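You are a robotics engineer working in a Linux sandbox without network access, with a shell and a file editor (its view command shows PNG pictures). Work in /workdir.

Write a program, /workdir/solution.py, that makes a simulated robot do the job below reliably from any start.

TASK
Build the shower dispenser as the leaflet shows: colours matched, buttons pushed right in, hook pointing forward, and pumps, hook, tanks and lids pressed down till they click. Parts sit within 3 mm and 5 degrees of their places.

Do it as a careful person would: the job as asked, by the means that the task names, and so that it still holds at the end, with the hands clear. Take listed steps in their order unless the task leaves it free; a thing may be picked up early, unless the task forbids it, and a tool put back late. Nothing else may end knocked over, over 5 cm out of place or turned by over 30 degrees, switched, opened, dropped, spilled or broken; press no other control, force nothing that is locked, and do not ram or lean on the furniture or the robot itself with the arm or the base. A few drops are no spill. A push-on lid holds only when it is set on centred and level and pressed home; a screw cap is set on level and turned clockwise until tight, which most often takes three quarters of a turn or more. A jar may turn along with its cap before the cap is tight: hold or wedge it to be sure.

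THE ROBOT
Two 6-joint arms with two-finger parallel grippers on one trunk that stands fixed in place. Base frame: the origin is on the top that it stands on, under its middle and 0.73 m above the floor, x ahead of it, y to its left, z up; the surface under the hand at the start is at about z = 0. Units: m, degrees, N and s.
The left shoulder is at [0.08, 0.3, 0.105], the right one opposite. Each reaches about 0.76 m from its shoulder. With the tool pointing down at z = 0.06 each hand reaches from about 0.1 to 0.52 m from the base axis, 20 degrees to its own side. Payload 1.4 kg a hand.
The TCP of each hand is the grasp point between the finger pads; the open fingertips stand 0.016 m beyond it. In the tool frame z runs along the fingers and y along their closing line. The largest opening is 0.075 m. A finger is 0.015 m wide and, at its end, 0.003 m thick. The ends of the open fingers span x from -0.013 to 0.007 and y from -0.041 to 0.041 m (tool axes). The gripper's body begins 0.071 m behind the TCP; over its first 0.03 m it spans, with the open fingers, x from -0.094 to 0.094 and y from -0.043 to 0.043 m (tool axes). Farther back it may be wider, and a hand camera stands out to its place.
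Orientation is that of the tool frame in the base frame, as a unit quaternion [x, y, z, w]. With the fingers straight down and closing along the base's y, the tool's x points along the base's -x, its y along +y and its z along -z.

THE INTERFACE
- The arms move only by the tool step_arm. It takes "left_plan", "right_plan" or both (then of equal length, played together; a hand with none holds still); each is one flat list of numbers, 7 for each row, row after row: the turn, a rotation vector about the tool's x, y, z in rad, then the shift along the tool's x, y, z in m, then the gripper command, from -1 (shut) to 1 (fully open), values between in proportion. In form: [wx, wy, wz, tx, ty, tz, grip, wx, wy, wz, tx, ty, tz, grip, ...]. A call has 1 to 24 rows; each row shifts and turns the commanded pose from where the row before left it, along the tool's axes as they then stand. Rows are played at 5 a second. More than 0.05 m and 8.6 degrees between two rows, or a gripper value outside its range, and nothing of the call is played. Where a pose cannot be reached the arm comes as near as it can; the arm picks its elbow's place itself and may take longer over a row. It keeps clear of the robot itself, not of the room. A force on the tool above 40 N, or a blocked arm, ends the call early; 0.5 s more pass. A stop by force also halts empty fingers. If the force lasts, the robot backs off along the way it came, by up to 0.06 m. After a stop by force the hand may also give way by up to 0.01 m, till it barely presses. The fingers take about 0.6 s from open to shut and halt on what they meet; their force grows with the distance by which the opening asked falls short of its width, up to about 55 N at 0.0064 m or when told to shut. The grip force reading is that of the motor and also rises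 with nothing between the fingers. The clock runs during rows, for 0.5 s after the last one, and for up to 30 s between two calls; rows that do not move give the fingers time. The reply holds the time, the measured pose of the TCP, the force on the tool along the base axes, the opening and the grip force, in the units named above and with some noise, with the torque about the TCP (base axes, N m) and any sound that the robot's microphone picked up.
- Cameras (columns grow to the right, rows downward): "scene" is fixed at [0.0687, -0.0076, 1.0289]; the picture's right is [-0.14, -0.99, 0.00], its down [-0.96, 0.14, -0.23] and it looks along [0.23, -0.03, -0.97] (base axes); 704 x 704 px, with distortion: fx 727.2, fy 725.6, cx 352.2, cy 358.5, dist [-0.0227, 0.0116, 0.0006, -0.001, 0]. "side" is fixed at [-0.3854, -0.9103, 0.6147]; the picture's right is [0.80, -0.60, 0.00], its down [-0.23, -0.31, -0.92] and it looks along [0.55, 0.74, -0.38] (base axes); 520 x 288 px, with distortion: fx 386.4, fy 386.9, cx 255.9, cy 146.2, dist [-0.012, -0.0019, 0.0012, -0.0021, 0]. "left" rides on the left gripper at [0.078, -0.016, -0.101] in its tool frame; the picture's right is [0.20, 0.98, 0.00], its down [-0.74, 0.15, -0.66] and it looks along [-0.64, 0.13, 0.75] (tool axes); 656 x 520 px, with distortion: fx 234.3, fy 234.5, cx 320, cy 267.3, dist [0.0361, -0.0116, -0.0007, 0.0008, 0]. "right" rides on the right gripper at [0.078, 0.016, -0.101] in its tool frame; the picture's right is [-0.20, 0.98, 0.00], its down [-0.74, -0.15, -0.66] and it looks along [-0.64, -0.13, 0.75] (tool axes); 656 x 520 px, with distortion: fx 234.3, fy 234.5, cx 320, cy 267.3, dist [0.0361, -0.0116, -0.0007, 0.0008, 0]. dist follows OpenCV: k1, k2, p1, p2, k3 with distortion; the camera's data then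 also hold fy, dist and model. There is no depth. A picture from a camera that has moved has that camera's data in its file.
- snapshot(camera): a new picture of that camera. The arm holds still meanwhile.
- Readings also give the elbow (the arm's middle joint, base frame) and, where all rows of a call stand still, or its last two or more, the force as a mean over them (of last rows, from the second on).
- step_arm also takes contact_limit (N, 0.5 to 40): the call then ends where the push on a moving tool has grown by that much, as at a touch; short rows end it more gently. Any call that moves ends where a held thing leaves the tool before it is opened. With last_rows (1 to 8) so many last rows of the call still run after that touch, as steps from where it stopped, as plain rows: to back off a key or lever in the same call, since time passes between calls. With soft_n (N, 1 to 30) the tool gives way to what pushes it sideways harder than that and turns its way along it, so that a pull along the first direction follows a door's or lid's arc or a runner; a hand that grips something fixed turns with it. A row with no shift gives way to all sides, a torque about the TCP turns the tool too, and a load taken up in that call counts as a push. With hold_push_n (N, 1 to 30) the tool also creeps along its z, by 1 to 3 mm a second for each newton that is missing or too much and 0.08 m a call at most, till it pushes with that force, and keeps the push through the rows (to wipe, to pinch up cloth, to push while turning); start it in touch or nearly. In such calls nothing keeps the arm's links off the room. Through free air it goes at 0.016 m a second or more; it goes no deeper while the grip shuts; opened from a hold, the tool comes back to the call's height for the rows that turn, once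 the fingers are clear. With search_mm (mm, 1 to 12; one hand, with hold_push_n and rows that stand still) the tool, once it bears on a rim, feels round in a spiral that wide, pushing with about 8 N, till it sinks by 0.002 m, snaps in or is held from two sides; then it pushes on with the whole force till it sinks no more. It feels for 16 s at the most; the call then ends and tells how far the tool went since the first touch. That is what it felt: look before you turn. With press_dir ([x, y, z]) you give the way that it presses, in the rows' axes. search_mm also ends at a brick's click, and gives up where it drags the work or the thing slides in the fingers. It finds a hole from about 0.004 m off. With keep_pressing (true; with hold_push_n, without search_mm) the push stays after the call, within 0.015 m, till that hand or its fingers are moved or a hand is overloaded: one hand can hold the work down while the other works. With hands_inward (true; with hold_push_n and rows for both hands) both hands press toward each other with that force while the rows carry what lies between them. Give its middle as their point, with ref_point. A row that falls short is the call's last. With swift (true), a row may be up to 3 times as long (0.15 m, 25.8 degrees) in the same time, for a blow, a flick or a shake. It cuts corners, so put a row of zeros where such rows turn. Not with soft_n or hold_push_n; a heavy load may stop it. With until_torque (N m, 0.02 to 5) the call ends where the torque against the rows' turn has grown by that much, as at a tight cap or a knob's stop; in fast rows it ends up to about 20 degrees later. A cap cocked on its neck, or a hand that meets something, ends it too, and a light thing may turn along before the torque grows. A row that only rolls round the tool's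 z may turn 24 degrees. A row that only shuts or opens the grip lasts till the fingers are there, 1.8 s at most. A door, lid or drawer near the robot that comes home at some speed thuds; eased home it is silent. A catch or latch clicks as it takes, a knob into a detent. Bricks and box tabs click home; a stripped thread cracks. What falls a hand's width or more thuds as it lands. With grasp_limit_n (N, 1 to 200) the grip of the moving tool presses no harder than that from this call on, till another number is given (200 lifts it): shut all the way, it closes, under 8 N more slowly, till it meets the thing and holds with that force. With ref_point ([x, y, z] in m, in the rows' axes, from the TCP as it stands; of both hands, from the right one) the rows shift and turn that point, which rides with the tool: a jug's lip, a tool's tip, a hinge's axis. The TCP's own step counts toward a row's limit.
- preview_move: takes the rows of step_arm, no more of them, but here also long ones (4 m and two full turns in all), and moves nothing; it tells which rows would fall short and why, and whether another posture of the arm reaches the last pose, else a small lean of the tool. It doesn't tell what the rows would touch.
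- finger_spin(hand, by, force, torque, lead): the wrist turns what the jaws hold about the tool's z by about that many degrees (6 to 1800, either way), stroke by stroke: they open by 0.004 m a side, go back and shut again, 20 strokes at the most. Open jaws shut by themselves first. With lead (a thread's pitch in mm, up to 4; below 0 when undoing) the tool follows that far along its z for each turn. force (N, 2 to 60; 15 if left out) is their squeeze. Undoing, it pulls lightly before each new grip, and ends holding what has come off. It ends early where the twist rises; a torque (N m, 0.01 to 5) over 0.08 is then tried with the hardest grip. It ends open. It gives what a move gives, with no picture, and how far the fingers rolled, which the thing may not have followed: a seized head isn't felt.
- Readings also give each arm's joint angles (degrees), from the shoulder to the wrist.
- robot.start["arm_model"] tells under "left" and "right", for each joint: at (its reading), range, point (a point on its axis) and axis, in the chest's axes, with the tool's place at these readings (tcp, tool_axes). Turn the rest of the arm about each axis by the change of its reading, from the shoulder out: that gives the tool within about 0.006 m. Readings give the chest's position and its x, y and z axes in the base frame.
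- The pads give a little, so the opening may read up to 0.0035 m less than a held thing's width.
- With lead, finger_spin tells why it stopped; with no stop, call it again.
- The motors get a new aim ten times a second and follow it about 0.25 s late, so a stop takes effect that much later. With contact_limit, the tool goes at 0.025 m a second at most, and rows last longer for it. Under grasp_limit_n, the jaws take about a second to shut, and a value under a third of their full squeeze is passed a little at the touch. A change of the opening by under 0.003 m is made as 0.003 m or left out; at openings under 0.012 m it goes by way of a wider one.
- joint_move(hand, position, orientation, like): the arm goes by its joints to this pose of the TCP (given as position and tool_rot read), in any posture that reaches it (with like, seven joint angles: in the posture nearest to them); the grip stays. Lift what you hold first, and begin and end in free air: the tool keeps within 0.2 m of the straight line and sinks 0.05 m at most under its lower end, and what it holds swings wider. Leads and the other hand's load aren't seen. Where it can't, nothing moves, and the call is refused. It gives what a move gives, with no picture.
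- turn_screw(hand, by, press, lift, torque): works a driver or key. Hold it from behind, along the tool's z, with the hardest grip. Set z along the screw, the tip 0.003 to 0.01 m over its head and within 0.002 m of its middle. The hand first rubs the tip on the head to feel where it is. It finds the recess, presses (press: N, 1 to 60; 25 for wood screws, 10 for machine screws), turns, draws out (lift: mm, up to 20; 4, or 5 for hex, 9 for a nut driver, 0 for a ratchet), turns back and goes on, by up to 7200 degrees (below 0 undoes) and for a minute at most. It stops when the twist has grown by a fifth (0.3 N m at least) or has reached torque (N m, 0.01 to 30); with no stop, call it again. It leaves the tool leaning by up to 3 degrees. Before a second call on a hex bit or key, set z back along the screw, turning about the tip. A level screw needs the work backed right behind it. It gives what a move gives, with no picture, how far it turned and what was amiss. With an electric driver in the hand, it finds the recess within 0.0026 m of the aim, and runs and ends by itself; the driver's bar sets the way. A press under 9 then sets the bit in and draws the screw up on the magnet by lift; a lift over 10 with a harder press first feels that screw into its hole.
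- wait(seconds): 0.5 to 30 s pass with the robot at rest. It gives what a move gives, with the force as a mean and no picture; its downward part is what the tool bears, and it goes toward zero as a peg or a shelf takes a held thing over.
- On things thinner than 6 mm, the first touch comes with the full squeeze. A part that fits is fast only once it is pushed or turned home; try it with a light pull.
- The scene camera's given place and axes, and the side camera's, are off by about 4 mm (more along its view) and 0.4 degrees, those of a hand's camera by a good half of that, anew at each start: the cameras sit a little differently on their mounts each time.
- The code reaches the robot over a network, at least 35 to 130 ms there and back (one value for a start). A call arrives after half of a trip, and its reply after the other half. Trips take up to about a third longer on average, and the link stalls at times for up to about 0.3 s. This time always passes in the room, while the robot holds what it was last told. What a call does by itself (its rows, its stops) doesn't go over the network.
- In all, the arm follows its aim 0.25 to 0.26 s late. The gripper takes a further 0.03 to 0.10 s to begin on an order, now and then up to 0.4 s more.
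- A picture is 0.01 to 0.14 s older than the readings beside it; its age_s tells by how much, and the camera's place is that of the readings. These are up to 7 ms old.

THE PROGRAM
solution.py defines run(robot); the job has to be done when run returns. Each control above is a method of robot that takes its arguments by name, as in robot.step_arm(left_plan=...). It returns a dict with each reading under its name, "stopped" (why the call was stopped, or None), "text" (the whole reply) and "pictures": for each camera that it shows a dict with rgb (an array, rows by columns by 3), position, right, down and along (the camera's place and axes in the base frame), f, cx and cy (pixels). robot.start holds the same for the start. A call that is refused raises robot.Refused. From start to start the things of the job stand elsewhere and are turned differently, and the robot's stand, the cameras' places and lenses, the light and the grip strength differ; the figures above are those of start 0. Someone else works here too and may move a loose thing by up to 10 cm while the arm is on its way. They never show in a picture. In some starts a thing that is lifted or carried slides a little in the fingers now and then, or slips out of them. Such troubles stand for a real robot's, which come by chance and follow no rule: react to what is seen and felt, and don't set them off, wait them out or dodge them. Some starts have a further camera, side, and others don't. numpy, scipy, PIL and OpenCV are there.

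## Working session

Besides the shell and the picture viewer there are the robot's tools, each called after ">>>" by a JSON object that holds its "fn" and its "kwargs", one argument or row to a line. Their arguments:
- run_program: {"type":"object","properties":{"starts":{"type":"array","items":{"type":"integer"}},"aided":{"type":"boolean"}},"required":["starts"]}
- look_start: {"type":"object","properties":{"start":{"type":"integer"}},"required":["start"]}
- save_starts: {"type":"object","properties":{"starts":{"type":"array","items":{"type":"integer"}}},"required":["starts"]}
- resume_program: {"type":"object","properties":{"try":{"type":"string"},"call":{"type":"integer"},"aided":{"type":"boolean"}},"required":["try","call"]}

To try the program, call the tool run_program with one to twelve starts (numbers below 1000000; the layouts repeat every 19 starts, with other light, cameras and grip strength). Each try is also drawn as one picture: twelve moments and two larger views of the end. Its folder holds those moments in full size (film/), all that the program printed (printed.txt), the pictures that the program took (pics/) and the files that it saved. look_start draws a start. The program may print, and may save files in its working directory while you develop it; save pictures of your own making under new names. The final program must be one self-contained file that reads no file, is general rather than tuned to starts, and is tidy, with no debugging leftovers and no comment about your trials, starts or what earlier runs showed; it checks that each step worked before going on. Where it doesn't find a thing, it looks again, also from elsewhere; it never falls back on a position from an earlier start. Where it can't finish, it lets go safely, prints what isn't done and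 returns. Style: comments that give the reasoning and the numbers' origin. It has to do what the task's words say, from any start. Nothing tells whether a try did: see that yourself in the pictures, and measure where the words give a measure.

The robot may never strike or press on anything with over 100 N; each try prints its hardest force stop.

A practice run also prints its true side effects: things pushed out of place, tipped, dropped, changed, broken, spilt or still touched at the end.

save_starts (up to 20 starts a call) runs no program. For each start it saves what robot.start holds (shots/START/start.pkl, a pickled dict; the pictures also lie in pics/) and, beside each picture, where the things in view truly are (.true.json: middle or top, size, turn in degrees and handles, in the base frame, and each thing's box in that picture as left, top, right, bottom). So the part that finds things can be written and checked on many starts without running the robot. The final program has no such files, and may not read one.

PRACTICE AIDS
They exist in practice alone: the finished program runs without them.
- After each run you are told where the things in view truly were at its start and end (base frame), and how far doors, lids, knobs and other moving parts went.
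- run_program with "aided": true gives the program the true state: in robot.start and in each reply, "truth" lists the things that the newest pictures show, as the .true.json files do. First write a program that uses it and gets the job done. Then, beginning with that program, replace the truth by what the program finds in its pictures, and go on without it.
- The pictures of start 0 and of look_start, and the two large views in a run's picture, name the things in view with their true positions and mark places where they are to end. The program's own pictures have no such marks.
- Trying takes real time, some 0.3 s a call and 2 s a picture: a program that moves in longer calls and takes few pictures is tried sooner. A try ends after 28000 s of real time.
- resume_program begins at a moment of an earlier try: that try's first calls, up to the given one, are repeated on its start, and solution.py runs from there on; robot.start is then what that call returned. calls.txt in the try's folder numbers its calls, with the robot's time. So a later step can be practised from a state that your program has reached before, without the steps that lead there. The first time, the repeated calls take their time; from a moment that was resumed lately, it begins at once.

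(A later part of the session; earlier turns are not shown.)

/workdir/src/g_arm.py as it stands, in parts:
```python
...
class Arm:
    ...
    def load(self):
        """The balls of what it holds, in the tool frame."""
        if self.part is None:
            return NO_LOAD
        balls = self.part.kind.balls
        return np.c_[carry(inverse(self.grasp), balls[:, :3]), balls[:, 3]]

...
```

```bash
cd /workdir; cat src/i_job.py; cat dev/x8.py dev/x5.py dev/build.py dev/trace.py dev/tr.sh
```

```text
# --------------------------------------------------------------------------
# The job.
# --------------------------------------------------------------------------

SURE = 0.5  # the body scores 0.6 to 0.9 where it is truly found


class Job:
    def __init__(self, robot):
        self.robot, self.bench, self.rng = robot, Bench(), np.random.default_rng(0)
        self.arms = [Arm(robot, hand) for hand in SIDE]
        self.scene = given_pose(robot.start["pictures"]["scene"])

    # ----- Getting about

    def boxes(self, arm, *without):
        return self.bench.obstacles(*without) + [one for other in self.arms if other is not arm
                                                 for one in other.outline()]

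    def move(self, arm, goal, extra=()):
        boxes, load = self.boxes(arm) + list(extra), arm.load()
        for _ in range(3):
            way = route(arm.wanted, goal, lambda q: arm.gaps(q, arm.opening, boxes, load).min(-1), self.rng)
            if way is not None:
                return arm.travel(way[1:])
        raise Trouble(f"the {arm.hand} arm finds no free way")

    def clear_start(self):
        """The fingers may start round the top of a standing tank: first straight up."""
        for arm in self.arms:
            lifts = arm.solve(shift(np.arange(0, 0.05, 0.005)[:, None] * Z) @ arm.tool())
            arm.follow(lifts[limit_gap(lifts) >= min(limit_gap(arm.q), DEG) - 1e-6])
            arm.travel([READY, arm.parked])

    def viewpoints(self, arm, target, count, extra=()):
        """Postures, unlike each other, that show a point to the hand's camera from 15 to 28 cm."""
        draws = self.rng.normal(size=(8000, 7))
        along = unit(draws[:, :3] * [0.6, 0.6, 0.2] + [0.4, 0, -1])
        right = unit(np.cross(along, draws[:, 3:6]))
        eye = target - along * self.rng.uniform(0.15, 0.28, (len(draws), 1))
        # The fingers fill the picture's lower half, so the point is put above the middle.
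        cameras = rigid(np.stack([right, np.cross(along, right), along], -1), eye) @ about(X, -0.3 + 0.08 * draws[:, 6])
        q = arm.solve(cameras @ inverse(arm.mount))
        q = q[limit_gap(q) > 8 * DEG]
        q = q[arm.gaps(q, arm.opening, self.boxes(arm) + list(extra), arm.load()).min(-1) > 0.03]
        if not len(q):
            return []
        chosen = [q[length(q - np.median(q, 0)).argmin()]]
        while len(chosen) < count:
            chosen.append(q[length((q[:, None] - chosen) * LEVER).min(1).argmax()])
        return chosen

    # ----- Looking

    def picture(self, camera):
        return self.robot.snapshot(camera=camera)["pictures"][camera]

    @staticmethod
    def hold_view(arm, view, tool):
        """Put a hand's view at a pose of its tool, with the fingers and their load in the way."""
        view.pose, view.solids = tool @ arm.mount, placed(finger_shape(arm.gap), tool)
        if arm.part is not None:
            view.solids += placed(arm.part.shape, tool @ inverse(arm.grasp), 3 * MM)

    def register(self, arm, view):
        """Correct what is known of an arm's errors by the bench in its camera's view."""
        sigma, best = arm.uncertainty(), None
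        near = np.clip(1.5 * sigma, spread(0.5, 2), spread(1.5, 6))  # how far one fit reaches
        lost = (sigma > near).any()
        for attempt in range(40 if lost else 6):
            errors = self.rng.multivariate_normal(np.zeros(15), arm.doubt) * min(attempt / 4, 1)
            tool = arm.tool() @ twist(arm.slopes() @ errors + near * self.rng.normal(size=6) * (attempt > 0))
            self.hold_view(arm, view, tool)
            found = self.bench.locate(view, near, tool)
            if found.count > (40 if lost else 12) and (best is None or found.merit > best[0].merit):
                best = found, self.bench.body @ inverse(found.pose) @ tool
            if best is not None and best[0].score > SURE + 0.15:
                break
        good = best is not None and best[0].score > SURE
        if good:
            self.hold_view(arm, view, best[1])
            found = self.bench.locate(view, spread(0.5, 2), best[1])
            arm.learn(self.bench.body @ inverse(found.pose) @ best[1], found.weight)
        self.hold_view(arm, view, arm.tool())
        return good

    def look(self, arm, doubtful=False):
        view = View(self.picture(arm.hand), arm.mount)
        self.register(arm, view)
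        if arm.part is not None:
            self.find_in_hand(arm, view, doubtful)
        return view

    def find_in_hand(self, arm, view, doubtful):
        """Between flat pads a part can only slide, and turn about the closing line."""
        tool, solids = arm.tool(), self.bench.solids()
        view.solids = placed(finger_shape(arm.gap), tool)
        view.blind = np.maximum(view.blind, 0.6)  # glare may wash a face's colour out
        guess, pads = tool @ inverse(arm.grasp), tool @ shift(PAD * Z)

        def near(pose, degrees, millimetres):
            sigma = spread([0.6, degrees, 0.6], [millimetres, 0.4, millimetres])
            return fit([view], arm.part.shape, pose, sigma, pads, solids)

        best = near(guess, 1.3, 1.2)
        if doubtful or best.score < SURE + 0.05:  # it may have been taken askew, or have slipped
            slides = spread(0, [3, 0, 3]) * self.rng.normal(size=(19, 6))
            slipped = pads @ about(Y, np.arange(-45, 46, 5) * DEG) @ twist(slides) @ inverse(pads)
            rough = sorted((near(one @ guess, 3, 5) for one in slipped), key=lambda one: -one.merit)
            found = max((near(one.pose, 3, 2.5) for one in rough[:6]), key=lambda one: one.merit)
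            lead = 0.05 if doubtful else 0.17
            if found.score > max(best.score + lead, SURE) and found.merit > (1 + lead) * best.merit:
                best = found
        self.debug = best
        if best.score > 0.35:
            arm.grasp = inverse(best.pose) @ tool
        self.hold_view(arm, view, tool)

    def calibrate(self, arm):
        """Find the camera's place by the fingers, then the arm's errors by the body."""
        # Until then the hand may be 3 cm off, so it stays above the tallest part.
        aloft, good = [box([100, -900, 0], [900, 900, 125])], 0
        mount, fingers = arm.mount, []
        for q in self.viewpoints(arm, self.bench.body[:3, 3] + 0.05 * Z, 8, aloft):
            self.move(arm, q, aloft)
            picture = self.picture(arm.hand)
            fingers.append(View(picture, mount))
            found = fit(fingers, finger_shape(arm.gap), np.eye(4), spread(0.25, [1.7, 1.7, 3]), mount)
            arm.mount = inverse(found.pose) @ mount
            good += self.register(arm, View(picture, mount))
            if good == 4:
                return self.move(arm, arm.parked, aloft)
        raise Trouble(f"the {arm.hand} camera does not find the dispenser body")

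    def scene_view(self):
        return View(self.picture("scene"), self.scene)

    def begin(self):
        self.clear_start()
        for _ in range(3):
            view = self.scene_view()
            if self.bench.find_body(view):
                break
        else:
            raise Trouble("the dispenser body is not to be seen")
        # The body, standing level on the table, fixes the frame that all else is measured in.
        found = self.bench.locate(view, spread(0.5, [5, 5, 8]), view.pose)
        self.scene = view.pose = self.bench.body @ inverse(found.pose) @ view.pose
        self.bench.find_surroundings(view)
        for arm in self.arms:
            self.calibrate(arm)

    def park(self, but=None):
        for arm in self.arms:
            if arm is not but and not arm.is_parked():
                self.move(arm, arm.parked)

    def survey(self):
        self.park()
        self.bench.review(self.scene_view(), False)

    # ----- Taking and putting

    def hover(self, arm, station, tool, load=NO_LOAD):
        """A pose over another in which the arm has room to come and go."""
        poses = shift((station.clear(tool) + np.arange(0, 0.1, 0.01)[:, None]) * station.out) @ tool
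        q = arm.solve(poses)
        within = np.minimum.accumulate(limit_gap(q)) > 2 * DEG
        within[0] = True
        room = arm.gaps(q[within], arm.opening, station.boxes, load).min(-1)
        return poses[np.minimum(room, 20 * MM).argmax()]

    @staticmethod
    @contextlib.contextmanager
    def way_out(arm, *poses):
        """At close quarters, trouble first takes the hand back by these poses."""
        try:
            yield
        except Trouble:
            with contextlib.suppress(Trouble):
                arm.ease()
                if arm.part is None and arm.opening == 0 and arm.gap > 3 * MM:
                    arm.set_fingers(arm.gap + OPENING)
                for pose in poses:
                    arm.glide(pose, 5 * MM)
            raise

    def fetch(self, plan):
        """Bring a hand over the part, look again, and plan again until the hand is in place."""
        part, arm = plan.part, None
        for _ in range(5):
            cost, chosen, tool, number, here = plan.pick(near=arm)
            if not np.isfinite(cost):
                raise Trouble(f"there is no way to take the {part.name}")
            width, off = part.kind.widths[number], inverse(chosen.tool()) @ tool
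            if chosen is arm and across(off[:3, 3], arm.tool()[2, :3]) < 15 * MM \
                    and length(untwist(off)[:3]) < 15 * DEG:
                break
            arm = chosen
            self.park(but=arm)
            arm.opening = here.opening(arm, tool, width)
            self.move(arm, arm.solve(self.hover(arm, here, tool)))
            if part in self.bench.review(self.look(arm), True):
                part.pose = None
                raise Trouble(f"the {part.name} is not where it was")
        else:
            raise Trouble(f"the {part.name} looks different each time")

        arm.opening = here.opening(arm, tool, width)
        with self.way_out(arm, shift(here.clear(tool) * Z) @ tool):
            arm.settle(shift((here.clear(tool) - 15 * MM) * Z) @ tool, 15 * MM * Z, Z, PAD * Z, 1.3 * MM)
            arm.glide(tool, 6 * MM)
            miss = untwist(inverse(tool) @ arm.tool())
            arm.set_fingers(0)
            if not -5 * MM < arm.gap - width < 3 * MM:
                raise Trouble(f"the fingers did not close on the {part.name}")
            if part.kind is BUTTON and width > 30 * MM:  # the pads give by 0.7 mm
                felt = (36 if arm.gap < 36.3 * MM else 38) * MM
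                part.pose = part.pose @ turns(4)[int(abs(felt - width) > MM)]
                part.bias, width = 1, felt
            # The pads centre and square the part, so only the rest of the miss stays.
            arm.grasp = inverse(part.pose) @ tool @ twist(miss * [0, 1, 0, 1, 0, 1])
            arm.part, arm.width, part.held, part.pose = part, width, True, None
            arm.glide(self.hover(arm, here, tool, arm.load()))
        self.look(arm, doubtful=self.bench.may_lean(part, here.pose))
        return arm

    def deliver(self, plan, arm):
        """Take the held part to its next station, planned anew if it has shifted on the way."""
        for _ in range(3):
            station = plan.place(arm)
            pose, grasp = station.pose, arm.grasp
            if station.seat is None:
                self.move(arm, arm.solve(self.hover(arm, station, pose @ grasp, arm.load())))
            else:
                self.move(arm, arm.solve(shift(station.lead[-1]) @ pose @ grasp))
            self.look(arm)
            far, turn = apart(grasp, arm.grasp)
            if far < 3 * MM and turn < 5 * DEG:
                break
        (self.set_down if station.seat is None else self.insert)(arm, station)
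        return station

    def let_go(self, arm, station):
        part, tool = arm.part, arm.tool()
        part.pose, part.held, arm.part = tool @ inverse(arm.grasp), False, None
        arm.set_fingers(arm.width + OPENING)
        arm.opening = station.opening(arm, tool, arm.width)
        arm.glide(self.hover(arm, station, tool), 6 * MM)

    def set_down(self, arm, station):
        part, tool = arm.part, station.pose @ arm.grasp
        with self.way_out(arm, shift(station.clear(tool) * Z) @ tool):
            arm.glide(shift(8 * MM * Z) @ tool)
            arm.glide(shift(-2 * MM * Z) @ tool, 3 * MM)
            self.let_go(arm, station)
        part.pose = station.pose

    def insert(self, arm, station):
        """Peck at the seat until the part sinks in: line it up, go in lightly, else lift it off."""
        part, kind, out, pose = arm.part, arm.part.kind, station.out, station.pose
        clearance = station.depth + 3 * MM
        back = station.lead[0] - out * clearance
        back *= min(1, 14 * MM / length(back))
        side = np.cross(out, station.seat[:3, 1])
        with self.way_out(arm, *(shift(np.vstack([out * clearance, station.lead])) @ pose @ arm.grasp)):
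            for lead in station.lead[-2::-1]:
                arm.glide(shift(lead) @ pose @ arm.grasp)
            for peck in range(9):
                # Should the camera mislead, later pecks go round its aim, 137 degrees apart.
                nudge = spin(out * peck * 137 * DEG)[:3, :3] @ side * 0.4 * kind.slack * max(peck - 1, 0) ** 0.5
                goal = shift(nudge) @ pose
                for _ in range(3):
                    gate = shift(out * clearance) @ goal @ arm.grasp
                    nose = carry(inverse(arm.grasp), kind.nose[None])[0]
                    arm.settle(gate, back, out, nose, 0.4 * kind.slack)
                    self.look(arm)
                    aside = arm.aside(shift(out * clearance) @ goal @ arm.grasp, out, nose)
                    if aside < 0.6 * kind.slack:
                        break
                if aside > 2 * kind.slack:
                    raise Trouble(f"the {part.name} cannot be lined up")
                if self.sink(arm, station, goal @ arm.grasp, nose):
                    part.seat = station.seat
                    return self.let_go(arm, station)
                arm.glide(shift(out * clearance) @ goal @ arm.grasp, 4 * MM)
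            raise Trouble(f"the {part.name} does not go into its seat")

    def sink(self, arm, station, goal, nose):
        """Go in with a few newtons. Tells whether the part is more than half as deep as was meant."""
        def short():
            end = carry(arm.tool() @ inverse(arm.grasp), kind.nose[None]) - carry(station.pose, kind.nose[None])
            return end[0] @ station.out

        kind = arm.part.kind
        arm.glide(goal, 2.5 * MM)
        for force in (4, 7):
            if short() > 2 * MM:
                arm.bear(goal, -station.out, nose, -force * station.out)
        arm.ease()
        self.look(arm)
        return short() < 0.5 * station.depth

    # ----- Pressing home

    def measure(self, part, view):
        """By how much a part stands proud of its seat. Raises if it is not in there."""
        kind, out = part.kind, -part.seat[:3, :3] @ part.kind.way
        sigma = spread(1.5, 0.6 + 3 * abs(kind.way))
        found = max((fit([view], part.shape, shift(out * proud) @ part.seat, sigma, solids=self.bench.solids(part))
                     for proud in np.arange(0, kind.travel, 5 * MM)), key=lambda one: one.merit)
        self.debug = found
        if found.score < 0.35:
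            part.seat = part.pose = None
            raise Trouble(f"the {part.name} is not in its seat")
        part.pose = found.pose
        return (found.pose[:3, 3] - part.seat[:3, 3]) @ out

    def best_push(self, part, seat):
        """An arm that is out already is worth something."""
        return min((Push(arm, part.kind, seat, self.bench.obstacles(part)) for arm in self.arms),
                   key=lambda push: push.cost + 0.5 * push.arm.is_parked())

    def press(self, part):
        """Push harder step by step until the part clicks."""
        push = self.best_push(part, part.seat)
        if not np.isfinite(push.cost):
            raise Trouble(f"there is no room to press the {part.name}")
        arm, back = push.arm, -15 * MM * push.way
        self.park(but=arm)
        arm.opening = push.gap + 5 * MM * (push.gap > 0)
        self.move(arm, arm.solve(push.before(push.rise)))
        proud = max(self.measure(part, self.look(arm)), 0)
        clicks = arm.clicks
        with self.way_out(arm, push.before(push.rise)):
            arm.settle(push.before(push.rise - 18 * MM if push.width else proud + 5 * MM),
                       back, push.way, push.point, 1.2 * MM)
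            if push.width:
                arm.glide(push.before(proud), 5 * MM)
                arm.set_fingers(0)
            arm.glide(push.tool, 3 * MM)
            for force in np.linspace(6, HARDEST, 6):
                if arm.clicks == clicks:
                    arm.bear(push.tool, push.way, push.point, force * push.direction)
            arm.ease()
            if push.width:
                arm.set_fingers(push.gap)
            arm.glide(push.before(push.rise), 6 * MM)
        proud = self.measure(part, self.look(arm))
        if arm.clicks == clicks and proud > 1.5 * MM:
            raise Trouble(f"the {part.name} did not go home")
        part.home, part.pose = True, part.seat

    # ----- The order of work

    def advance(self, waiting):
        """Bring one of the parts of the present step nearer to being home."""
        seated = [part for part in waiting if part.seat is not None]
        if seated:
            seated[0].attempts += 1
            return self.press(seated[0])
        self.survey()
        plans = [Plan(self.bench, self.arms, part) for part in waiting if part.pose is not None]
        if not plans:
            raise Trouble("missing")
        plan = min(plans, key=lambda plan: plan.pick()[0] + plan.part.attempts)
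        plan.part.attempts += 1
        for _ in range(4):
            if self.deliver(plan, self.fetch(plan)).seat is not None:
                break
            plan = Plan(self.bench, self.arms, plan.part)

    def recover(self):
        """Empty the hands: what has slipped out is looked for anew, what is held is laid down."""
        for arm in self.arms:
            part = arm.part
            if part is not None and arm.gap < arm.width - 6 * MM:
                arm.part, part.held = None, False
            elif part is not None:
                self.look(arm)
                self.deliver(Plan(self.bench, self.arms, part, keep_free=[]), arm)

    def work(self):
        self.begin()
        setbacks = 0
        for kind in STEPS:
            while waiting := [part for part in self.bench.parts if part.kind is kind and not part.home]:
                try:
                    self.recover()
                    self.advance(waiting)
                except Trouble as trouble:
                    setbacks += 1
                    if setbacks > 6:
                        raise
                    self.report(trouble)
        self.park()

    def report(self, trouble):
        print(f"Setback: {trouble}.")
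class Cap(BaseException): pass
def doit(job,parts,cap,count=None):
    bad=0
    while (waiting:=[p for p in parts if not p.home]) and (count is None or len(parts)-len(waiting)<count):
        if job.robot.time>cap: raise Cap()
        try: job.recover(); job.advance(waiting)
        except Trouble as t:
            bad+=1; job.report(t)
            if bad>2: return
def run(robot):
    R=Rec(robot); _tr[:]=[open('trace.txt','w'),R]; job=_job[0]=Job(R); s=int(os.getcwd().split('start')[-1])%19
    of=lambda kind,colour=None:[p for p in job.bench.parts if p.kind is kind and colour in (None,p.colour)]
    try:
        job.begin()
        if s==0: doit(job,of(BUTTON),450)
        elif s==16: doit(job,of(BUTTON,'green'),400); doit(job,of(HOOK),450)
        elif s==2: doit(job,of(HOOK),300); doit(job,of(BUTTON),450)
        else:
            doit(job,of(PUMP),300,1); y=(inverse(job.bench.body)@[p for p in of(PUMP) if p.home][0].seat)[1,3]
            c=min(BAY,key=lambda c:abs(BAY[c]*MM-y)); doit(job,of(TANK,c),500); doit(job,of(LID,c),600)
        job.park(); job.picture('scene'); T('DONE')
    except BaseException: T(traceback.format_exc()); print('failed')
def run(robot):
    R=Rec(robot); _tr[:]=[open('trace.txt','w'),R]; job=_job[0]=Job(R)
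    try: job.work(); T('DONE')
    except Exception: T(traceback.format_exc()); print('failed')
import glob,sys
src=''.join(open(f).read() for f in sorted(glob.glob('/workdir/src/*.py')))
if len(sys.argv)>1: src+='\n\nimport sys; sys.path.insert(0,"/workdir/dev")\n'+open('/workdir/dev/trace.py').read()+'\n'+open('/workdir/dev/'+sys.argv[1]).read()
open('/workdir/solution.py','w').write(src); print(len(src.splitlines()),'lines')
import os,pickle,time,traceback,functools
from rec import Rec
np.set_printoptions(suppress=True,linewidth=200,precision=2)
def sixs(v): return '['+' '.join('%5.2f'%a for a in np.r_[v[:3]/DEG,v[3:]/MM])+']'
_tr=[None,None]
def T(*a):
    r=_tr[1]; line=('%4d %6.1f '%(r.n,r.time) if r is not None else '')+' '.join(str(x) for x in a)
    if _tr[0] is None: print(line)
    else: _tr[0].write(line+'\n'); _tr[0].flush()
def wrap(cls,name,before=None,after=None):
    f=getattr(cls,name)
    @functools.wraps(f)
    def g(*a,**k):
        c=before(*a,**k) if before else None; t=time.process_time()
        r=f(*a,**k)
        if after: after(r,c,time.process_time()-t,*a,**k)
        return r
    setattr(cls,name,g)
_loc=[]
wrap(Bench,'locate',after=lambda r,c,t,*a:_loc.append(r))
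wrap(Job,'register',before=lambda s,arm,v:(_loc.clear(),arm.tool())[1],after=lambda r,c,t,s,arm,v:T('  reg',arm.hand,r,'%.2f/%d x%d'%(_loc[-1].score,_loc[-1].count,len(_loc)),sixs(untwist(inverse(c)@arm.tool())),'%.1fs'%t))
def true_of(p,P):
    """the true entry nearest to pose P, with its centre in the program's frame"""
    R=_tr[1]
    if R is None or not R.truth: return None
    nm={'pump':'pump unit','hook':'flannel hook'}.get(p.kind.name)
    c=[t for t in R.truth if t['name']==nm or (p.colour and t['name'].startswith(p.colour) and t['name'].endswith(p.kind.name))]
    B=[t for t in R.start['truth'] if t['name']=='dispenser body'][0]['centre']
    ctr=carry(inverse(_job[0].bench.body)@P,np.array([[-0.0125,0,0.0015]])*(p.kind is HOOK))[0]
    c=[(np.array(t['centre'])-[B[0],B[1],0],t) for t in c]
    if not c: return None
    x,t=min(c,key=lambda a:length(a[0]-ctr))
    return 'true %s tilt %s yaw %s, est-true %s'%(np.round(x/MM),t['tilt'],t['yaw'],np.round((ctr-x)/MM,1))
_job=[None]
def rel(P): return sixs(untwist(inverse(_job[0].bench.body)@P))
def pstr(P): P=inverse(_job[0].bench.body)@P; return '%s up%s'%(np.round(P[:3,3]/MM),np.round(P[2,:3],2))
wrap(Job,'find_in_hand',before=lambda s,arm,v,f:arm.grasp,after=lambda r,c,t,s,arm,v,f:T('  hand %.2f/%d'%(s.debug.score,s.debug.count),sixs(untwist(shift(-PAD*Z)@inverse(arm.grasp)@c@shift(PAD*Z))),'gap %.1f'%(arm.gap/MM)))
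wrap(Job,'look',after=lambda r,c,t,s,arm,*a,**k:arm.part is not None and T('   ',true_of(arm.part,arm.tool()@inverse(arm.grasp))))
wrap(Arm,'settle',before=lambda s,*a:_tr[1].n,after=lambda r,c,t,s,g,b,ax,p,w:T('  settle x%d'%(_tr[1].n-c),'%.1f'%(s.aside(g,ax,p)/MM),sixs(untwist(inverse(g)@s.tool()))))
wrap(Arm,'glide',after=lambda r,c,t,s,g,*a:T('  glide',(s.tool()[:3,3]-g[:3,3])/MM,'F',s.force))
wrap(Arm,'set_fingers',after=lambda r,c,t,s,g,**k:T('  fingers %.1f -> %.1f'%(g/MM,s.gap/MM),_tr[1].last[s.hand+'_grip_force']))
wrap(Plan,'pick',after=lambda r,c,t,s,*a,**k:T(' pick',s.part.name,pstr(s.part.pose),'cost %.1f'%r[0],r[1].hand,'lean %.0f'%(np.arccos(np.clip(-r[2][2,2],-1,1))/DEG),'w%.0f'%(s.kind.widths[r[3]]/MM),'%.1fs'%t,true_of(s.part,s.part.pose)))
wrap(Plan,'place',after=lambda r,c,t,s,arm:T(' place','SEAT%.0f'%(r.depth/MM) if r.seat is not None else 'stage',pstr(r.pose),'lean %.0f'%(np.arccos(np.clip(-(r.pose@arm.grasp)[2,2],-1,1))/DEG)))
wrap(Bench,'review',after=lambda r,c,t,s,v,close:T('  review',close,'lost',[p.name for p in r],'missing',[p.name for p in s.parts if p.pose is None and not p.held],'%.1fs'%t))
def odd(r):
    return ' | '.join(l for l in r['text'].split('\n') if not l.startswith(('time','left_','right_','chest','left joints','right joints','truth','stops so far','head pan')))
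wrap(Arm,'take',after=lambda r,c,t,s,rep:odd(rep) and _tr[1] is not None and T('  TEXT',odd(rep)[:400]))
def save_state(job,arm=None):
    R=job.robot; parts=job.bench.parts
    os.makedirs('st',exist_ok=True); st=dict(arm=None if arm is None else job.arms.index(arm),scene=job.scene,rng=job.rng,bench={k:v for k,v in vars(job.bench).items() if k!='parts'},
        parts=[{k:v for k,v in vars(p).items() if k not in('kind','shape','debug')} for p in parts],
        arms=[{k:(parts.index(v) if k=='part' and v is not None else v) for k,v in vars(a).items() if k!='robot'} for a in job.arms],start=R.start.get('truth'))
    pickle.dump(st,open('st/%s_%d.pkl'%('state' if arm is None else 'look',R.n),'wb'))
def load_state(R,path):
    st=pickle.load(open(path,'rb')); job=Job.__new__(Job); job.robot=R; job.bench=Bench(); job.scene=st['scene']; job.rng=st['rng']
    vars(job.bench).update(st['bench'])
    for p,d in zip(job.bench.parts,st['parts']): vars(p).update(d)
    job.arms=[]
    for d in st['arms']:
        a=Arm.__new__(Arm); vars(a).update(d); a.robot=R
        if a.part is not None: a.part=job.bench.parts[a.part]
        job.arms.append(a)
    R.start=dict(R.start,truth=st['start']); _job[0]=job; job.looker=None if st.get('arm') is None else job.arms[st['arm']]
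    return job
wrap(Job,'look',before=lambda s,arm,*a,**k:save_state(s,arm))
wrap(Arm,'bear',after=lambda r,c,t,s,g,w,p,F:T('  bear %.0f'%length(F),(carry(s.tool(),p[None])-carry(g,p[None]))[0]/MM,'F',s.force,'lag %.1f'%(abs(s.aim-s.q).max()/DEG)))
wrap(Job,'measure',after=lambda r,c,t,s,p,v:T('  measure %.1f %.2f/%d'%(r/MM,s.debug.score,s.debug.count),sixs(untwist(inverse(p.seat)@p.pose)),true_of(p,p.pose)))
wrap(Job,'sink',before=lambda s,arm,st,*a:T(' gate',sixs(untwist(inverse(shift(st.out*(st.depth+3*MM))@a[0]@inverse(arm.grasp))@arm.tool()@inverse(arm.grasp)))),after=lambda r,c,t,s,arm,st,*a:T(' sink',r,((arm.tool()@inverse(arm.grasp))[:3,3]-st.pose[:3,3])/MM))
wrap(Job,'best_push',after=lambda r,c,t,s,p,seat:T(' push',p.name,r.arm.hand,'cost %.1f lean %.0f'%(r.cost,between(r.tool[:3,2],-Z)/DEG),'%.1fs'%t))
wrap(Job,'report',before=lambda s,tr:T('TROUBLE',tr))
wrap(Job,'advance',before=lambda s,w:(save_state(s),T('ADVANCE',[p.name for p in w])))
#!/bin/bash
# tr.sh RUN [from] [to] : compact trace
awk -v a=${2:-0} -v b=${3:-99999} '$1+0>=a && $1+0<=b || $1 !~ /^[0-9]+$/' /workdir/runs/$1/trace.txt | grep -v "reg .* True" | grep -v "review .* lost \[\] missing \[\]" | sed -E 's/^ *([0-9]+) +[0-9.]+ /\1 /; s/ +/ /g; s/\[ /[/g; s/ \]/]/g; s/\. / /g; s/\.\]/]/g; s/ [0-9.]+s / /; s/ [0-9.]+s$//' | cut -c1-220
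```

```bash
cd /workdir; ls start0/pics; cat start0/pics/000_scene.json | head -60; ls runs/016_start19; sed -n 1,200p runs/016_start19/printed.txt | cut -c1-300 | head -40
```

```text
000_left.json
000_left.png
000_right.json
000_right.png
000_scene.json
000_scene.png
000_side.json
000_side.png
{"position": [0.0687, -0.0076, 1.0289], "right": [-0.1434, -0.9897, 0.0], "down": [-0.9632, 0.1396, -0.2298], "along": [0.2274, -0.033, -0.9732], "f": 727.2, "cx": 352.2, "cy": 358.5, "fy": 725.6, "dist": [-0.0227, 0.0116, 0.0006, -0.001, 0], "model": "radial", "age_s": 0.05}calls.txt
film
film.png
log.pkl
pics
printed.txt
solution.py
st
trace.txt
Setback: the blue button is not in its seat.
Setback: the green button is not in its seat.
Setback: there is no way to take the green button.
```

View /workdir/start0/pics/000_scene.png

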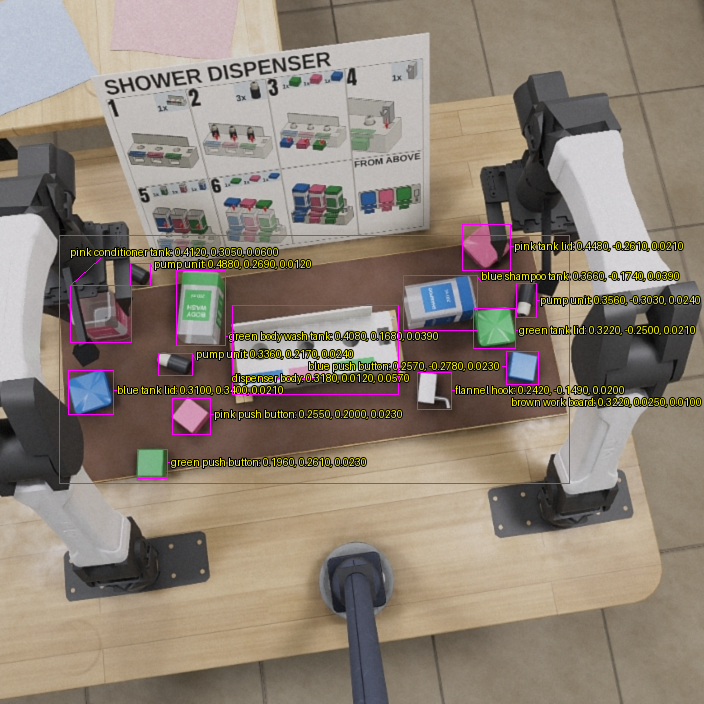

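```bash
cd /workdir; bash dev/tr.sh 016_start19 0 400 | grep -v "^[0-9]* *hand" | head -120
```

```text
37 ADVANCE ['blue button', 'pink button', 'green button']
38 pick blue button [-60 -290 23] up[0 0 1] cost 3.9 right lean 0 w36 true [-61 -290 23] tilt 0 yaw 70.0, est-true [0.8 -0.2 -0]
38 pick pink button [-63 189 23] up[0 0 1] cost 3.8 left lean 0 w38 true [-63 188 23] tilt 0 yaw 135.0, est-true [0.5 1 -0]
38 pick green button [-122 249 23] up[0 0 1] cost 4.2 left lean 0 w38 true [-122 249 23] tilt 0 yaw 82.0, est-true [0.4 0.1 -0]
38 pick pink button [-63 189 23] up[0 0 1] cost 3.8 left lean 0 w38 true [-63 188 23] tilt 0 yaw 135.0, est-true [0.5 1 -0]
41 pick pink button [-62 188 23] up[-0 0 1] cost 1.9 right lean 40 w36 true [-63 188 23] tilt 0 yaw 135.0, est-true [0.8 0 -0.1]
47 pick pink button [-62 189 23] up[0 0 1] cost 1.3 right lean 40 w36 true [-63 188 23] tilt 0 yaw 135.0, est-true [1.2 0.6 -0]
48 settle x1 0.8 [-0.12 0.35 0.00 0.68 0.11 -0.39]
49 glide [-1.2 0.41 2.53] F [0.3 0.2 2.3]
50 fingers 0.0 -> 35.1 55.3
51 glide [-1.78 -0.95 -6.75] F [0.4 -0.9 -2.2]
52 true [-65 187 52] tilt 1 yaw 134.0, est-true [0.5 0.1 0.4]
52 place SEAT19 [-41 13 38] up[0 0 1] lean 41
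54 true [-76 14 61] tilt 1 yaw 90.0, est-true [-0.4 -0.2 0.9]
55 glide [0.09 -0.03 -0.91] F [0.2 -0.5 1.2]
60 settle x5 0.6 [0.14 0.01 -0.17 -0.61 -0.34 -0.08]
61 true [-61 12 38] tilt 2 yaw 90.0, est-true [-1.1 0.6 1.2]
62 settle x1 0.2 [-0.14 0.17 0.15 0.50 -0.18 -0.49]
63 true [-62 13 37] tilt 1 yaw 90.0, est-true [-1 -0.1 1.1]
63 gate [0.15 0.11 0.01 -0.48 -0.12 0.13]
64 glide [1.05 -0.19 -0.25] F [-2.3 -3.3 -0.2]
66 true [-39 13 37] tilt 2 yaw 90.0, est-true [-0.1 0 1.1]
66 sink True [1.36 0.01 0.13]
67 fingers 43.0 -> 43.0 0.1
68 glide [0.66 -0.68 -1.52] F [1.2 4.5 0.5]
68 ADVANCE ['blue button', 'pink button', 'green button']
68 push pink button right cost 1.3 lean 60
70 measure 7.2 0.46/23 [0.57 -0.11 -0.68 -7.17 0.17 -0.22] true [-38 13 37] tilt 0 yaw 90.0, est-true [-2.7 0.2 0.8]
72 settle x2 0.9 [-0.05 -0.01 -0.04 0.99 -0.10 -0.31]
73 glide [-3.9 1.41 -2.88] F [-4.1 3.3 -1]
74 bear 6 [-3.25 0.88 -3.39] F [-3.3 -1 1.1] lag 2.7
75 bear 12 [-2.32 0.71 -3.81] F [-10.3 0 0.5] lag 4.4
76 bear 18 [-1.61 -0.15 -6.04] F [-15.1 1.8 2] lag 6.1
77 bear 24 [-0.52 -0.77 -6.3] F [-20.3 0.3 2.9] lag 7.8
78 bear 30 [0.28 -0.91 -8.06] F [-23.7 0.9 3.6] lag 9.6
79 bear 36 [2.99 -1.73 -10.17] F [-30.8 2 5.7] lag 11.7
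81 glide [29.3 0.73 -6.94] F [19.9 -2.6 -1.5]
82 measure -0.6 0.57/13 [-0.48 1.11 0.13 0.58 -0.05 0.55] true [-41 12 38] tilt 3 yaw 93.0, est-true [8.1 0.9 0.5]
82 ADVANCE ['blue button', 'green button']
86 pick blue button [-60 -290 23] up[0 0 1] cost 3.9 right lean 0 w36 true [-62 -290 23] tilt 0 yaw 70.0, est-true [1.8 -0.2 -0]
86 pick green button [-121 250 23] up[-0.01 -0 1] cost 4.3 left lean 1 w38 true [-124 249 23] tilt 0 yaw 82.0, est-true [3.5 1.4 -0.3]
86 pick blue button [-60 -290 23] up[0 0 1] cost 3.9 right lean 0 w36 true [-62 -290 23] tilt 0 yaw 70.0, est-true [1.8 -0.2 -0]
89 pick blue button [-60 -291 23] up[0 0 1] cost 3.3 right lean 0 w36 true [-62 -290 23] tilt 0 yaw 70.0, est-true [1.8 -0.6 -0.3]
91 settle x2 0.2 [-0.16 -0.29 0.13 0.21 0.17 0.87]
92 glide [-0.13 -0.17 0.19] F [0 0.5 1.7]
93 fingers 0.0 -> 35.3 54.8
94 glide [-0.22 -0.2 -2.16] F [-0.2 0.1 -3.4]
95 true [-61 -290 63] tilt 0 yaw 70.0, est-true [1.9 -0.8 -0.5]
95 place stage [-100 -50 23] up[0 0 1] lean 1
97 true [-101 -56 62] tilt 2 yaw 90.0, est-true [0 3 -4.5]
98 glide [-0.19 -2.44 -1.03] F [1.3 -0.6 1]
99 glide [-0.16 -1.62 -0.8] F [-0.1 1.4 2.2]
100 fingers 43.0 -> 43.3 0.1
101 glide [0.77 -1.18 -4.49] F [-0.9 -0.6 -2.5]
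101 pick blue button [-100 -50 23] up[0 0 1] cost 1.9 right lean 40 w36 true [-100 -54 23] tilt 0 yaw 92.0, est-true [-0 4 0]
103 review True lost ['hook'] missing []
103 pick blue button [-103 -51 23] up[0 0 1] cost 1.3 right lean 40 w36 true [-100 -54 23] tilt 0 yaw 92.0, est-true [-3.2 3.2 -0.2]
105 settle x2 0.8 [-0.17 -0.19 0.23 -0.28 0.76 -0.28]
106 glide [-0.93 -0.51 -0.79] F [-0.1 -0.5 1.3]
107 fingers 0.0 -> 34.9 55.2
108 glide [0.61 -0.93 -3.27] F [1 1.6 -2.3]
109 true [-99 -54 100] tilt 1 yaw 89.0, est-true [-1.8 2.1 -3.7]
109 place SEAT19 [-40 77 38] up[0 0 1] lean 43
111 reg right False 0.40/205 x6 [0.12 -0.41 -1.17 -1.66 -0.59 -2.00]
111 true [-78 71 62] tilt 2 yaw 92.0, est-true [0.3 1.6 -0.3]
112 glide [-1.72 -2.68 -2.03] F [-0.4 1.1 2.8]
114 settle x2 0.7 [-0.07 0.11 -0.05 -0.06 -0.34 0.75]
115 reg right False 0.43/164 x6 [0.01 -0.03 -0.09 -0.12 -0.03 -0.15]
115 true [-62 75 37] tilt 2 yaw 91.0, est-true [0.2 1.6 0.8]
115 gate [-0.01 -0.30 0.20 0.67 -0.36 -0.21]
116 glide [-2.96 -0.42 0.63] F [-2.2 -3.7 0]
117 bear 4 [-1.32 -0.3 1.31] F [-2.4 0.4 -0.5] lag 3.9
119 true [-42 75 38] tilt 2 yaw 91.0, est-true [1.2 2.6 -0.4]
119 sink True [-0.31 0.55 -0.36]
120 fingers 43.0 -> 42.8 0.0
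121 glide [-0.28 -1.32 -5.97] F [0.6 3.3 -0.8]
121 ADVANCE ['blue button', 'green button']
121 push blue button right cost 1.2 lean 55
123 reg right False 0.30/156 x6 [0.36 -0.04 -1.11 -0.16 -0.99 -2.25]
123 measure 9.0 0.76/43 [-0.69 -2.49 -0.79 -9.00 0.38 -0.47] true [-43 75 38] tilt 4 yaw 91.0, est-true [0.5 2.4 -0.5]
126 settle x3 0.2 [-0.06 -0.10 0.03 0.21 0.06 0.08]
127 glide [-5.16 1.21 -0.24] F [-2.8 2.9 -0.5]
128 bear 6 [-4.9 1.69 -1.48] F [-5 0 0.2] lag 2.1
129 bear 12 [-3.7 1.34 -1.8] F [-9.7 -2.3 1.7] lag 3.8
130 bear 18 [-2.28 0.6 -2.57] F [-15.2 0.3 1.6] lag 5.3
131 bear 24 [-1.11 0.37 -4.6] F [-21.2 1.6 4] lag 7.4
132 bear 30 [0.37 -0.48 -7.4] F [-26.6 -2.1 3.9] lag 9.4
133 bear 36 [46.65 -51.58 -4.77] F [-16 -9.2 2.8] lag 8.0
135 glide [0.89 -1.13 -1.57] F [2 -2.4 -2]
136 reg right False 0.07/161 x6 [0.00 -0.00 -0.00 -0.00 -0.00 -0.01]
136 TROUBLE the blue button is not in its seat
136 ADVANCE ['blue button', 'green button']
140 review False lost [] missing ['blue button']
140 pick green button [-121 250 23] up[-0.01 -0 1] cost 4.3 left lean 1 w38 true [-121 249 23] tilt 0 yaw 82.0, est-true [0.5 1.4 -0.3]
140 pick green button [-121 250 23] up[-0.01 -0 1] cost 4.3 left lean 1 w38 true [-121 249 23] tilt 0 yaw 82.0, est-true [0.5 1.4 -0.3]
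143 review True lost [] missing ['blue button']
143 pick green button [-120 250 23] up[0 0 1] cost 3.6 left lean 0 w38 true [-121 249 23] tilt 0 yaw 82.0, est-true [0.7 1.1 -0.1]
144 settle x1 1.3 [0.66 0.08 0.43 1.22 -0.16 0.36]
145 glide [0.12 -1.57 -0.07] F [1.2 1.1 1.4]
146 fingers 0.0 -> 37.2 54.6
147 glide [-1.01 -1.07 0.13] F [-1 -0.2 -1.3]
148 reg left False 0.42/24 x6 [0.01 0.01 0.01 0.01 -0.07 -0.02]
148 true [-121 249 66] tilt 0 yaw 82.0, est-true [-0.2 0.8 -0.4]
148 place stage [-100 60 23] up[0 0 1] lean 1
150 reg left False 0.06/230 x6 [0.02 0.09 0.13 0.49 -0.82 -0.65]
150 true [-101 62 67] tilt 2 yaw 90.0, est-true [-0.3 -1.9 0.1]
151 glide [-0.4 1.5 1.07] F [-0.3 -0.9 1]
152 glide [0.1 0.67 1.85] F [-1 -0.1 0.8]
153 fingers 45.0 -> 45.1 0.1
154 glide [1.04 1.49 -0.26] F [-1.3 0.7 -2.2]
154 pick green button [-100 60 23] up[0 0 1] cost 1.9 right lean 40 w36 true [-99 63 23] tilt 0 yaw 90.0, est-true [-1 -3 0]
160 reg right False 0.09/385 x6 [0.01 -0.01 -0.05 0.01 -0.05 -0.07]
160 review True lost [] missing ['blue button']
160 pick green button [-97 65 23] up[-0 -0 1] cost 1.3 right lean 40 w36 true [-99 63 23] tilt 0 yaw 90.0, est-true [2.5 2.5 -0.2]
162 settle x2 0.4 [-0.09 -0.08 -0.11 0.56 0.17 0.16]
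163 glide [-1.25 0.33 0.78] F [1.4 -0.1 1.6]
164 fingers 0.0 -> 35.3 55.2
165 glide [-0.63 -0.6 -3.69] F [1.1 0.3 -2.6]
166 reg right False 0.10/283 x6 [0.00 -0.00 -0.00 0.00 -0.00 -0.00]
166 true [-99 63 60] tilt 0 yaw 91.0, est-true [1.9 1.7 1.1]
```

```bash
cd /workdir; bash dev/tr.sh 016_start21 0 600 | grep -v "^[0-9]* *hand" | grep -n "measure\|bear\|TROUBLE\|push\|TEXT\|place\|sink" | head -80
```

```text
10:47 place SEAT8 [5 -97 76] up[0 0 1] lean 50
21:67 sink True [-0.73 -0.14 0.45]
25:69 push hook right cost 1.3 lean 10
26:71 TROUBLE the hook is not in its seat
29:74 TROUBLE missing
32:75 TROUBLE missing
46:84 place SEAT19 [-41 77 38] up[0 0 1] lean 50
54:93 sink True [0.98 -0.06 -0.01]
58:95 push blue button right cost 1.2 lean 55
59:98 measure 7.8 0.80/48 [-0.58 -3.22 -0.97 -7.77 -0.54 -1.03] true [-42 77 37] tilt 4 yaw 91.0, est-true [0.7 -0.5 -0]
62:103 bear 6 [-2.32 -0.51 -1.49] F [-5.1 1.3 0.7] lag 1.8
63:104 bear 12 [-1.07 -1.09 -2.36] F [-9.2 -2.9 0.3] lag 3.4
64:105 bear 18 [0.39 -2.04 -2.8] F [-15.3 1 3.6] lag 4.9
65:106 bear 24 [1.37 -2.56 -4.04] F [-21.3 1.5 3.7] lag 6.6
66:107 bear 30 [2.33 -2.47 -6.35] F [-25.5 0.8 5] lag 8.1
67:108 bear 36 [3.66 -3.24 -8.28] F [-30.3 -0.2 5.9] lag 9.6
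69:111 measure 4.1 0.81/45 [-0.35 -1.19 -1.66 -4.11 -0.74 -0.75] true [-38 77 37] tilt 0 yaw 90.0, est-true [0.4 -0.7 0.3]
70:111 TROUBLE the blue button did not go home
72:111 push blue button right cost 1.2 lean 55
73:113 measure 3.2 0.83/44 [0.06 -2.11 -1.32 -3.22 -0.41 -0.95] true [-38 77 37] tilt 0 yaw 90.0, est-true [1.3 -0.4 0.1]
76:118 bear 6 [-2.71 -1.42 -2.36] F [-4.1 -2.6 -0.3] lag 1.7
77:119 bear 12 [-1.46 -1.29 -2.25] F [-9 -0.4 2.5] lag 3.2
78:120 bear 18 [-0.17 -1.92 -2.74] F [-16.1 1.8 4.3] lag 4.8
79:121 bear 24 [0.99 -1.95 -4.53] F [-20.5 -0.6 3.8] lag 6.3
80:122 bear 30 [2.13 -2.29 -6.46] F [-25.1 -2 5.4] lag 7.9
81:123 bear 36 [3.11 -2.71 -8.82] F [-32.1 0.7 6] lag 9.5
83:126 measure 3.6 0.81/44 [-0.33 -1.90 -1.76 -3.57 -0.67 -0.72] true [-37 77 37] tilt 0 yaw 90.0, est-true [-0.1 -0.7 0.3]
84:126 TROUBLE the blue button did not go home
86:126 push blue button right cost 1.2 lean 55
87:128 measure 3.5 0.82/44 [-0.20 -1.57 -1.67 -3.50 -0.72 -0.76] true [-37 77 37] tilt 0 yaw 90.0, est-true [-0 -0.7 0.2]
90:133 bear 6 [-1.79 0.02 -0.84] F [-4.2 -1.1 0.1] lag 1.8
91:134 bear 12 [-0.65 -0.24 -2.54] F [-10.8 1.6 1.5] lag 3.3
92:135 bear 18 [0.44 -0.56 -2.97] F [-15.2 0.1 2.4] lag 4.9
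93:136 bear 24 [1.6 -1.61 -6.53] F [-21.4 2 2.7] lag 6.5
94:137 bear 30 [2.66 -2.04 -7.91] F [-24.3 -0.1 4.5] lag 8.0
95:138 bear 36 [3.71 -2.39 -8.91] F [-30.6 -4.1 6.4] lag 9.6
97:141 measure 3.4 0.82/44 [-0.37 -0.81 -1.27 -3.37 -0.77 -0.85] true [-37 77 37] tilt 0 yaw 90.0, est-true [0.1 -0.8 0.2]
98:141 TROUBLE the blue button did not go home
```

```bash
cd /workdir; ls -lt v | head -30; ls v | grep -i leaf
```

```text
total 27040
-rw-r--r-- 1 agent agent 1737412 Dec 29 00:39 a.png
-rw-r--r-- 1 agent agent 1457733 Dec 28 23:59 b.png
-rw-r--r-- 1 agent agent 1920476 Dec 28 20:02 tank.png
-rw-r--r-- 1 agent agent 1106080 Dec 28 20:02 button.png
-rw-r--r-- 1 agent agent  739874 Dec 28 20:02 hook.png
-rw-r--r-- 1 agent agent 1503390 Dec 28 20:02 lid.png
-rw-r--r-- 1 agent agent 1483407 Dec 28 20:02 pump.png
-rw-r--r-- 1 agent agent  588255 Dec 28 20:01 r_tank.png
-rw-r--r-- 1 agent agent  358091 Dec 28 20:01 o_tank.png
-rw-r--r-- 1 agent agent  320325 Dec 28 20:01 h_tank.png
-rw-r--r-- 1 agent agent 1768378 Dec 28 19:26 c.png
-rw-r--r-- 1 agent agent 2194823 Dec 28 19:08 m4.png
-rw-r--r-- 1 agent agent 3166535 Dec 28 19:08 m3.png
-rw-r--r-- 1 agent agent 3159565 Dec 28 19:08 m2.png
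-rw-r--r-- 1 agent agent 3053135 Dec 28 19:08 m1.png
-rw-r--r-- 1 agent agent 3092695 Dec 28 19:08 m0.png
```

```bash
cd /workdir; cat > /tmp/leaf.py <<'E'
import sys,glob,json,cv2,numpy as np
best=[]
for f in glob.glob('/workdir/shots/*/pics/000_scene.json')+glob.glob('/workdir/shots/*/pics/*scene*.json'):
    if 'true' in f: continue
    j=json.load(open(f)); p=np.array(j['position']); d=np.linalg.norm(p-[0.55,0,0.12]); best.append((j['f']/d,f,j['position']))
for b in sorted(set((a,b,tuple(c)) for a,b,c in best),reverse=True)[:6]: print(b)
E
python3 /tmp/leaf.py; ls runs/003_start0/pics | head -70 | tr '\n' ' '
```

```text
(np.float64(801.7034461232223), '/workdir/shots/13/pics/000_scene.json', (-0.0295, -0.0229, 1.1095))
(np.float64(778.8089435224841), '/workdir/shots/7/pics/000_scene.json', (-0.1021, 0.0189, 1.0886))
(np.float64(747.933206767049), '/workdir/shots/4/pics/000_scene.json', (0.0555, 0.0225, 1.073))
(np.float64(707.0509688369262), '/workdir/shots/0/pics/000_scene.json', (0.0687, -0.0076, 1.0289))
(np.float64(702.6133733335096), '/workdir/shots/3/pics/000_scene.json', (-0.066, -0.1081, 1.0422))
(np.float64(684.4434850415905), '/workdir/shots/12/pics/000_scene.json', (0.3103, 0.0674, 1.0904))
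000_left.json 000_left.png 000_right.json 000_right.png 000_scene.json 000_scene.png 000_side.json 000_side.png 003_scene.json 003_scene.png 004_side.json 004_side.png 008_right.json 008_right.png 013_right.json 013_right.png 018_right.json 018_right.png 023_right.json 023_right.png 028_right.json 028_right.png 033_right.json 033_right.png 038_right.json 038_right.png 044_right.json 044_right.png 049_right.json 049_right.png 056_right.json 056_right.png 062_right.json 062_right.png 067_right.json 067_right.png 072_right.json 072_right.png 078_right.json 078_right.png 083_right.json 083_right.png 088_right.json 088_right.png 093_right.json 093_right.png 098_right.json 098_right.png 104_right.json 104_right.png 109_right.json 109_right.png 115_left.json 115_left.png 120_left.json 120_left.png 124_left.json 124_left.png 129_left.json 129_left.png 134_left.json 134_left.png 138_left.json 138_left.png 143_left.json 143_left.png 147_left.json 147_left.png 152_left.json 152_left.png 
```

```bash
cd /workdir; cat > /tmp/leaf.py <<'E'
import sys,glob,json,cv2,numpy as np
best=[]
T=np.array([0.53,-0.13,0.06])
for r in ['003_start0','004_start0','016_start19','013_start19','012_start19','007_start19']:
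  for f in glob.glob('/workdir/runs/%s/pics/*.json'%r):
    if 'true' in f or 'scene' in f or 'side' in f: continue
    j=json.load(open(f)); p=np.array(j['position']); d=T-p
    x,y,z=d@j['right'],d@j['down'],d@j['along']
    if z>0 and abs(x/z)<1.1 and -0.95<y/z<0.3: best.append((j['f']/np.linalg.norm(d),f,j['cx']+j['f']*x/z,j['cy']+j['f']*y/z))
best.sort(reverse=True)
tiles=[]
for b in best[:6]:
    print(b); im=cv2.imread(b[1].replace('.json','.png')); c=cv2.getRectSubPix(im,(240,200),(b[2],b[3])); tiles.append(cv2.resize(c,None,fx=2.2,fy=2.2,interpolation=cv2.INTER_CUBIC))
cv2.imwrite('/workdir/v/a.png',np.vstack([np.hstack(tiles[:3]),np.hstack(tiles[3:6])]))
E
python3 /tmp/leaf.py
```

```text
(np.float64(1131.9084932357273), '/workdir/runs/003_start0/pics/104_right.json', np.float64(559.632501319157), np.float64(159.00778256865323))
(np.float64(920.2774496217146), '/workdir/runs/003_start0/pics/098_right.json', np.float64(127.28940686300456), np.float64(186.65145346515231))
(np.float64(874.7993722427236), '/workdir/runs/003_start0/pics/033_right.json', np.float64(109.87884367038495), np.float64(275.4774471725168))
(np.float64(778.9057415444817), '/workdir/runs/007_start19/pics/040_right.json', np.float64(541.7844686634963), np.float64(322.1352996073334))
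(np.float64(770.5029015965434), '/workdir/runs/004_start0/pics/000_right.json', np.float64(504.6597750425515), np.float64(297.1395807809723))
(np.float64(770.5029015965434), '/workdir/runs/003_start0/pics/000_right.json', np.float64(504.6597750425515), np.float64(297.1395807809723))
```

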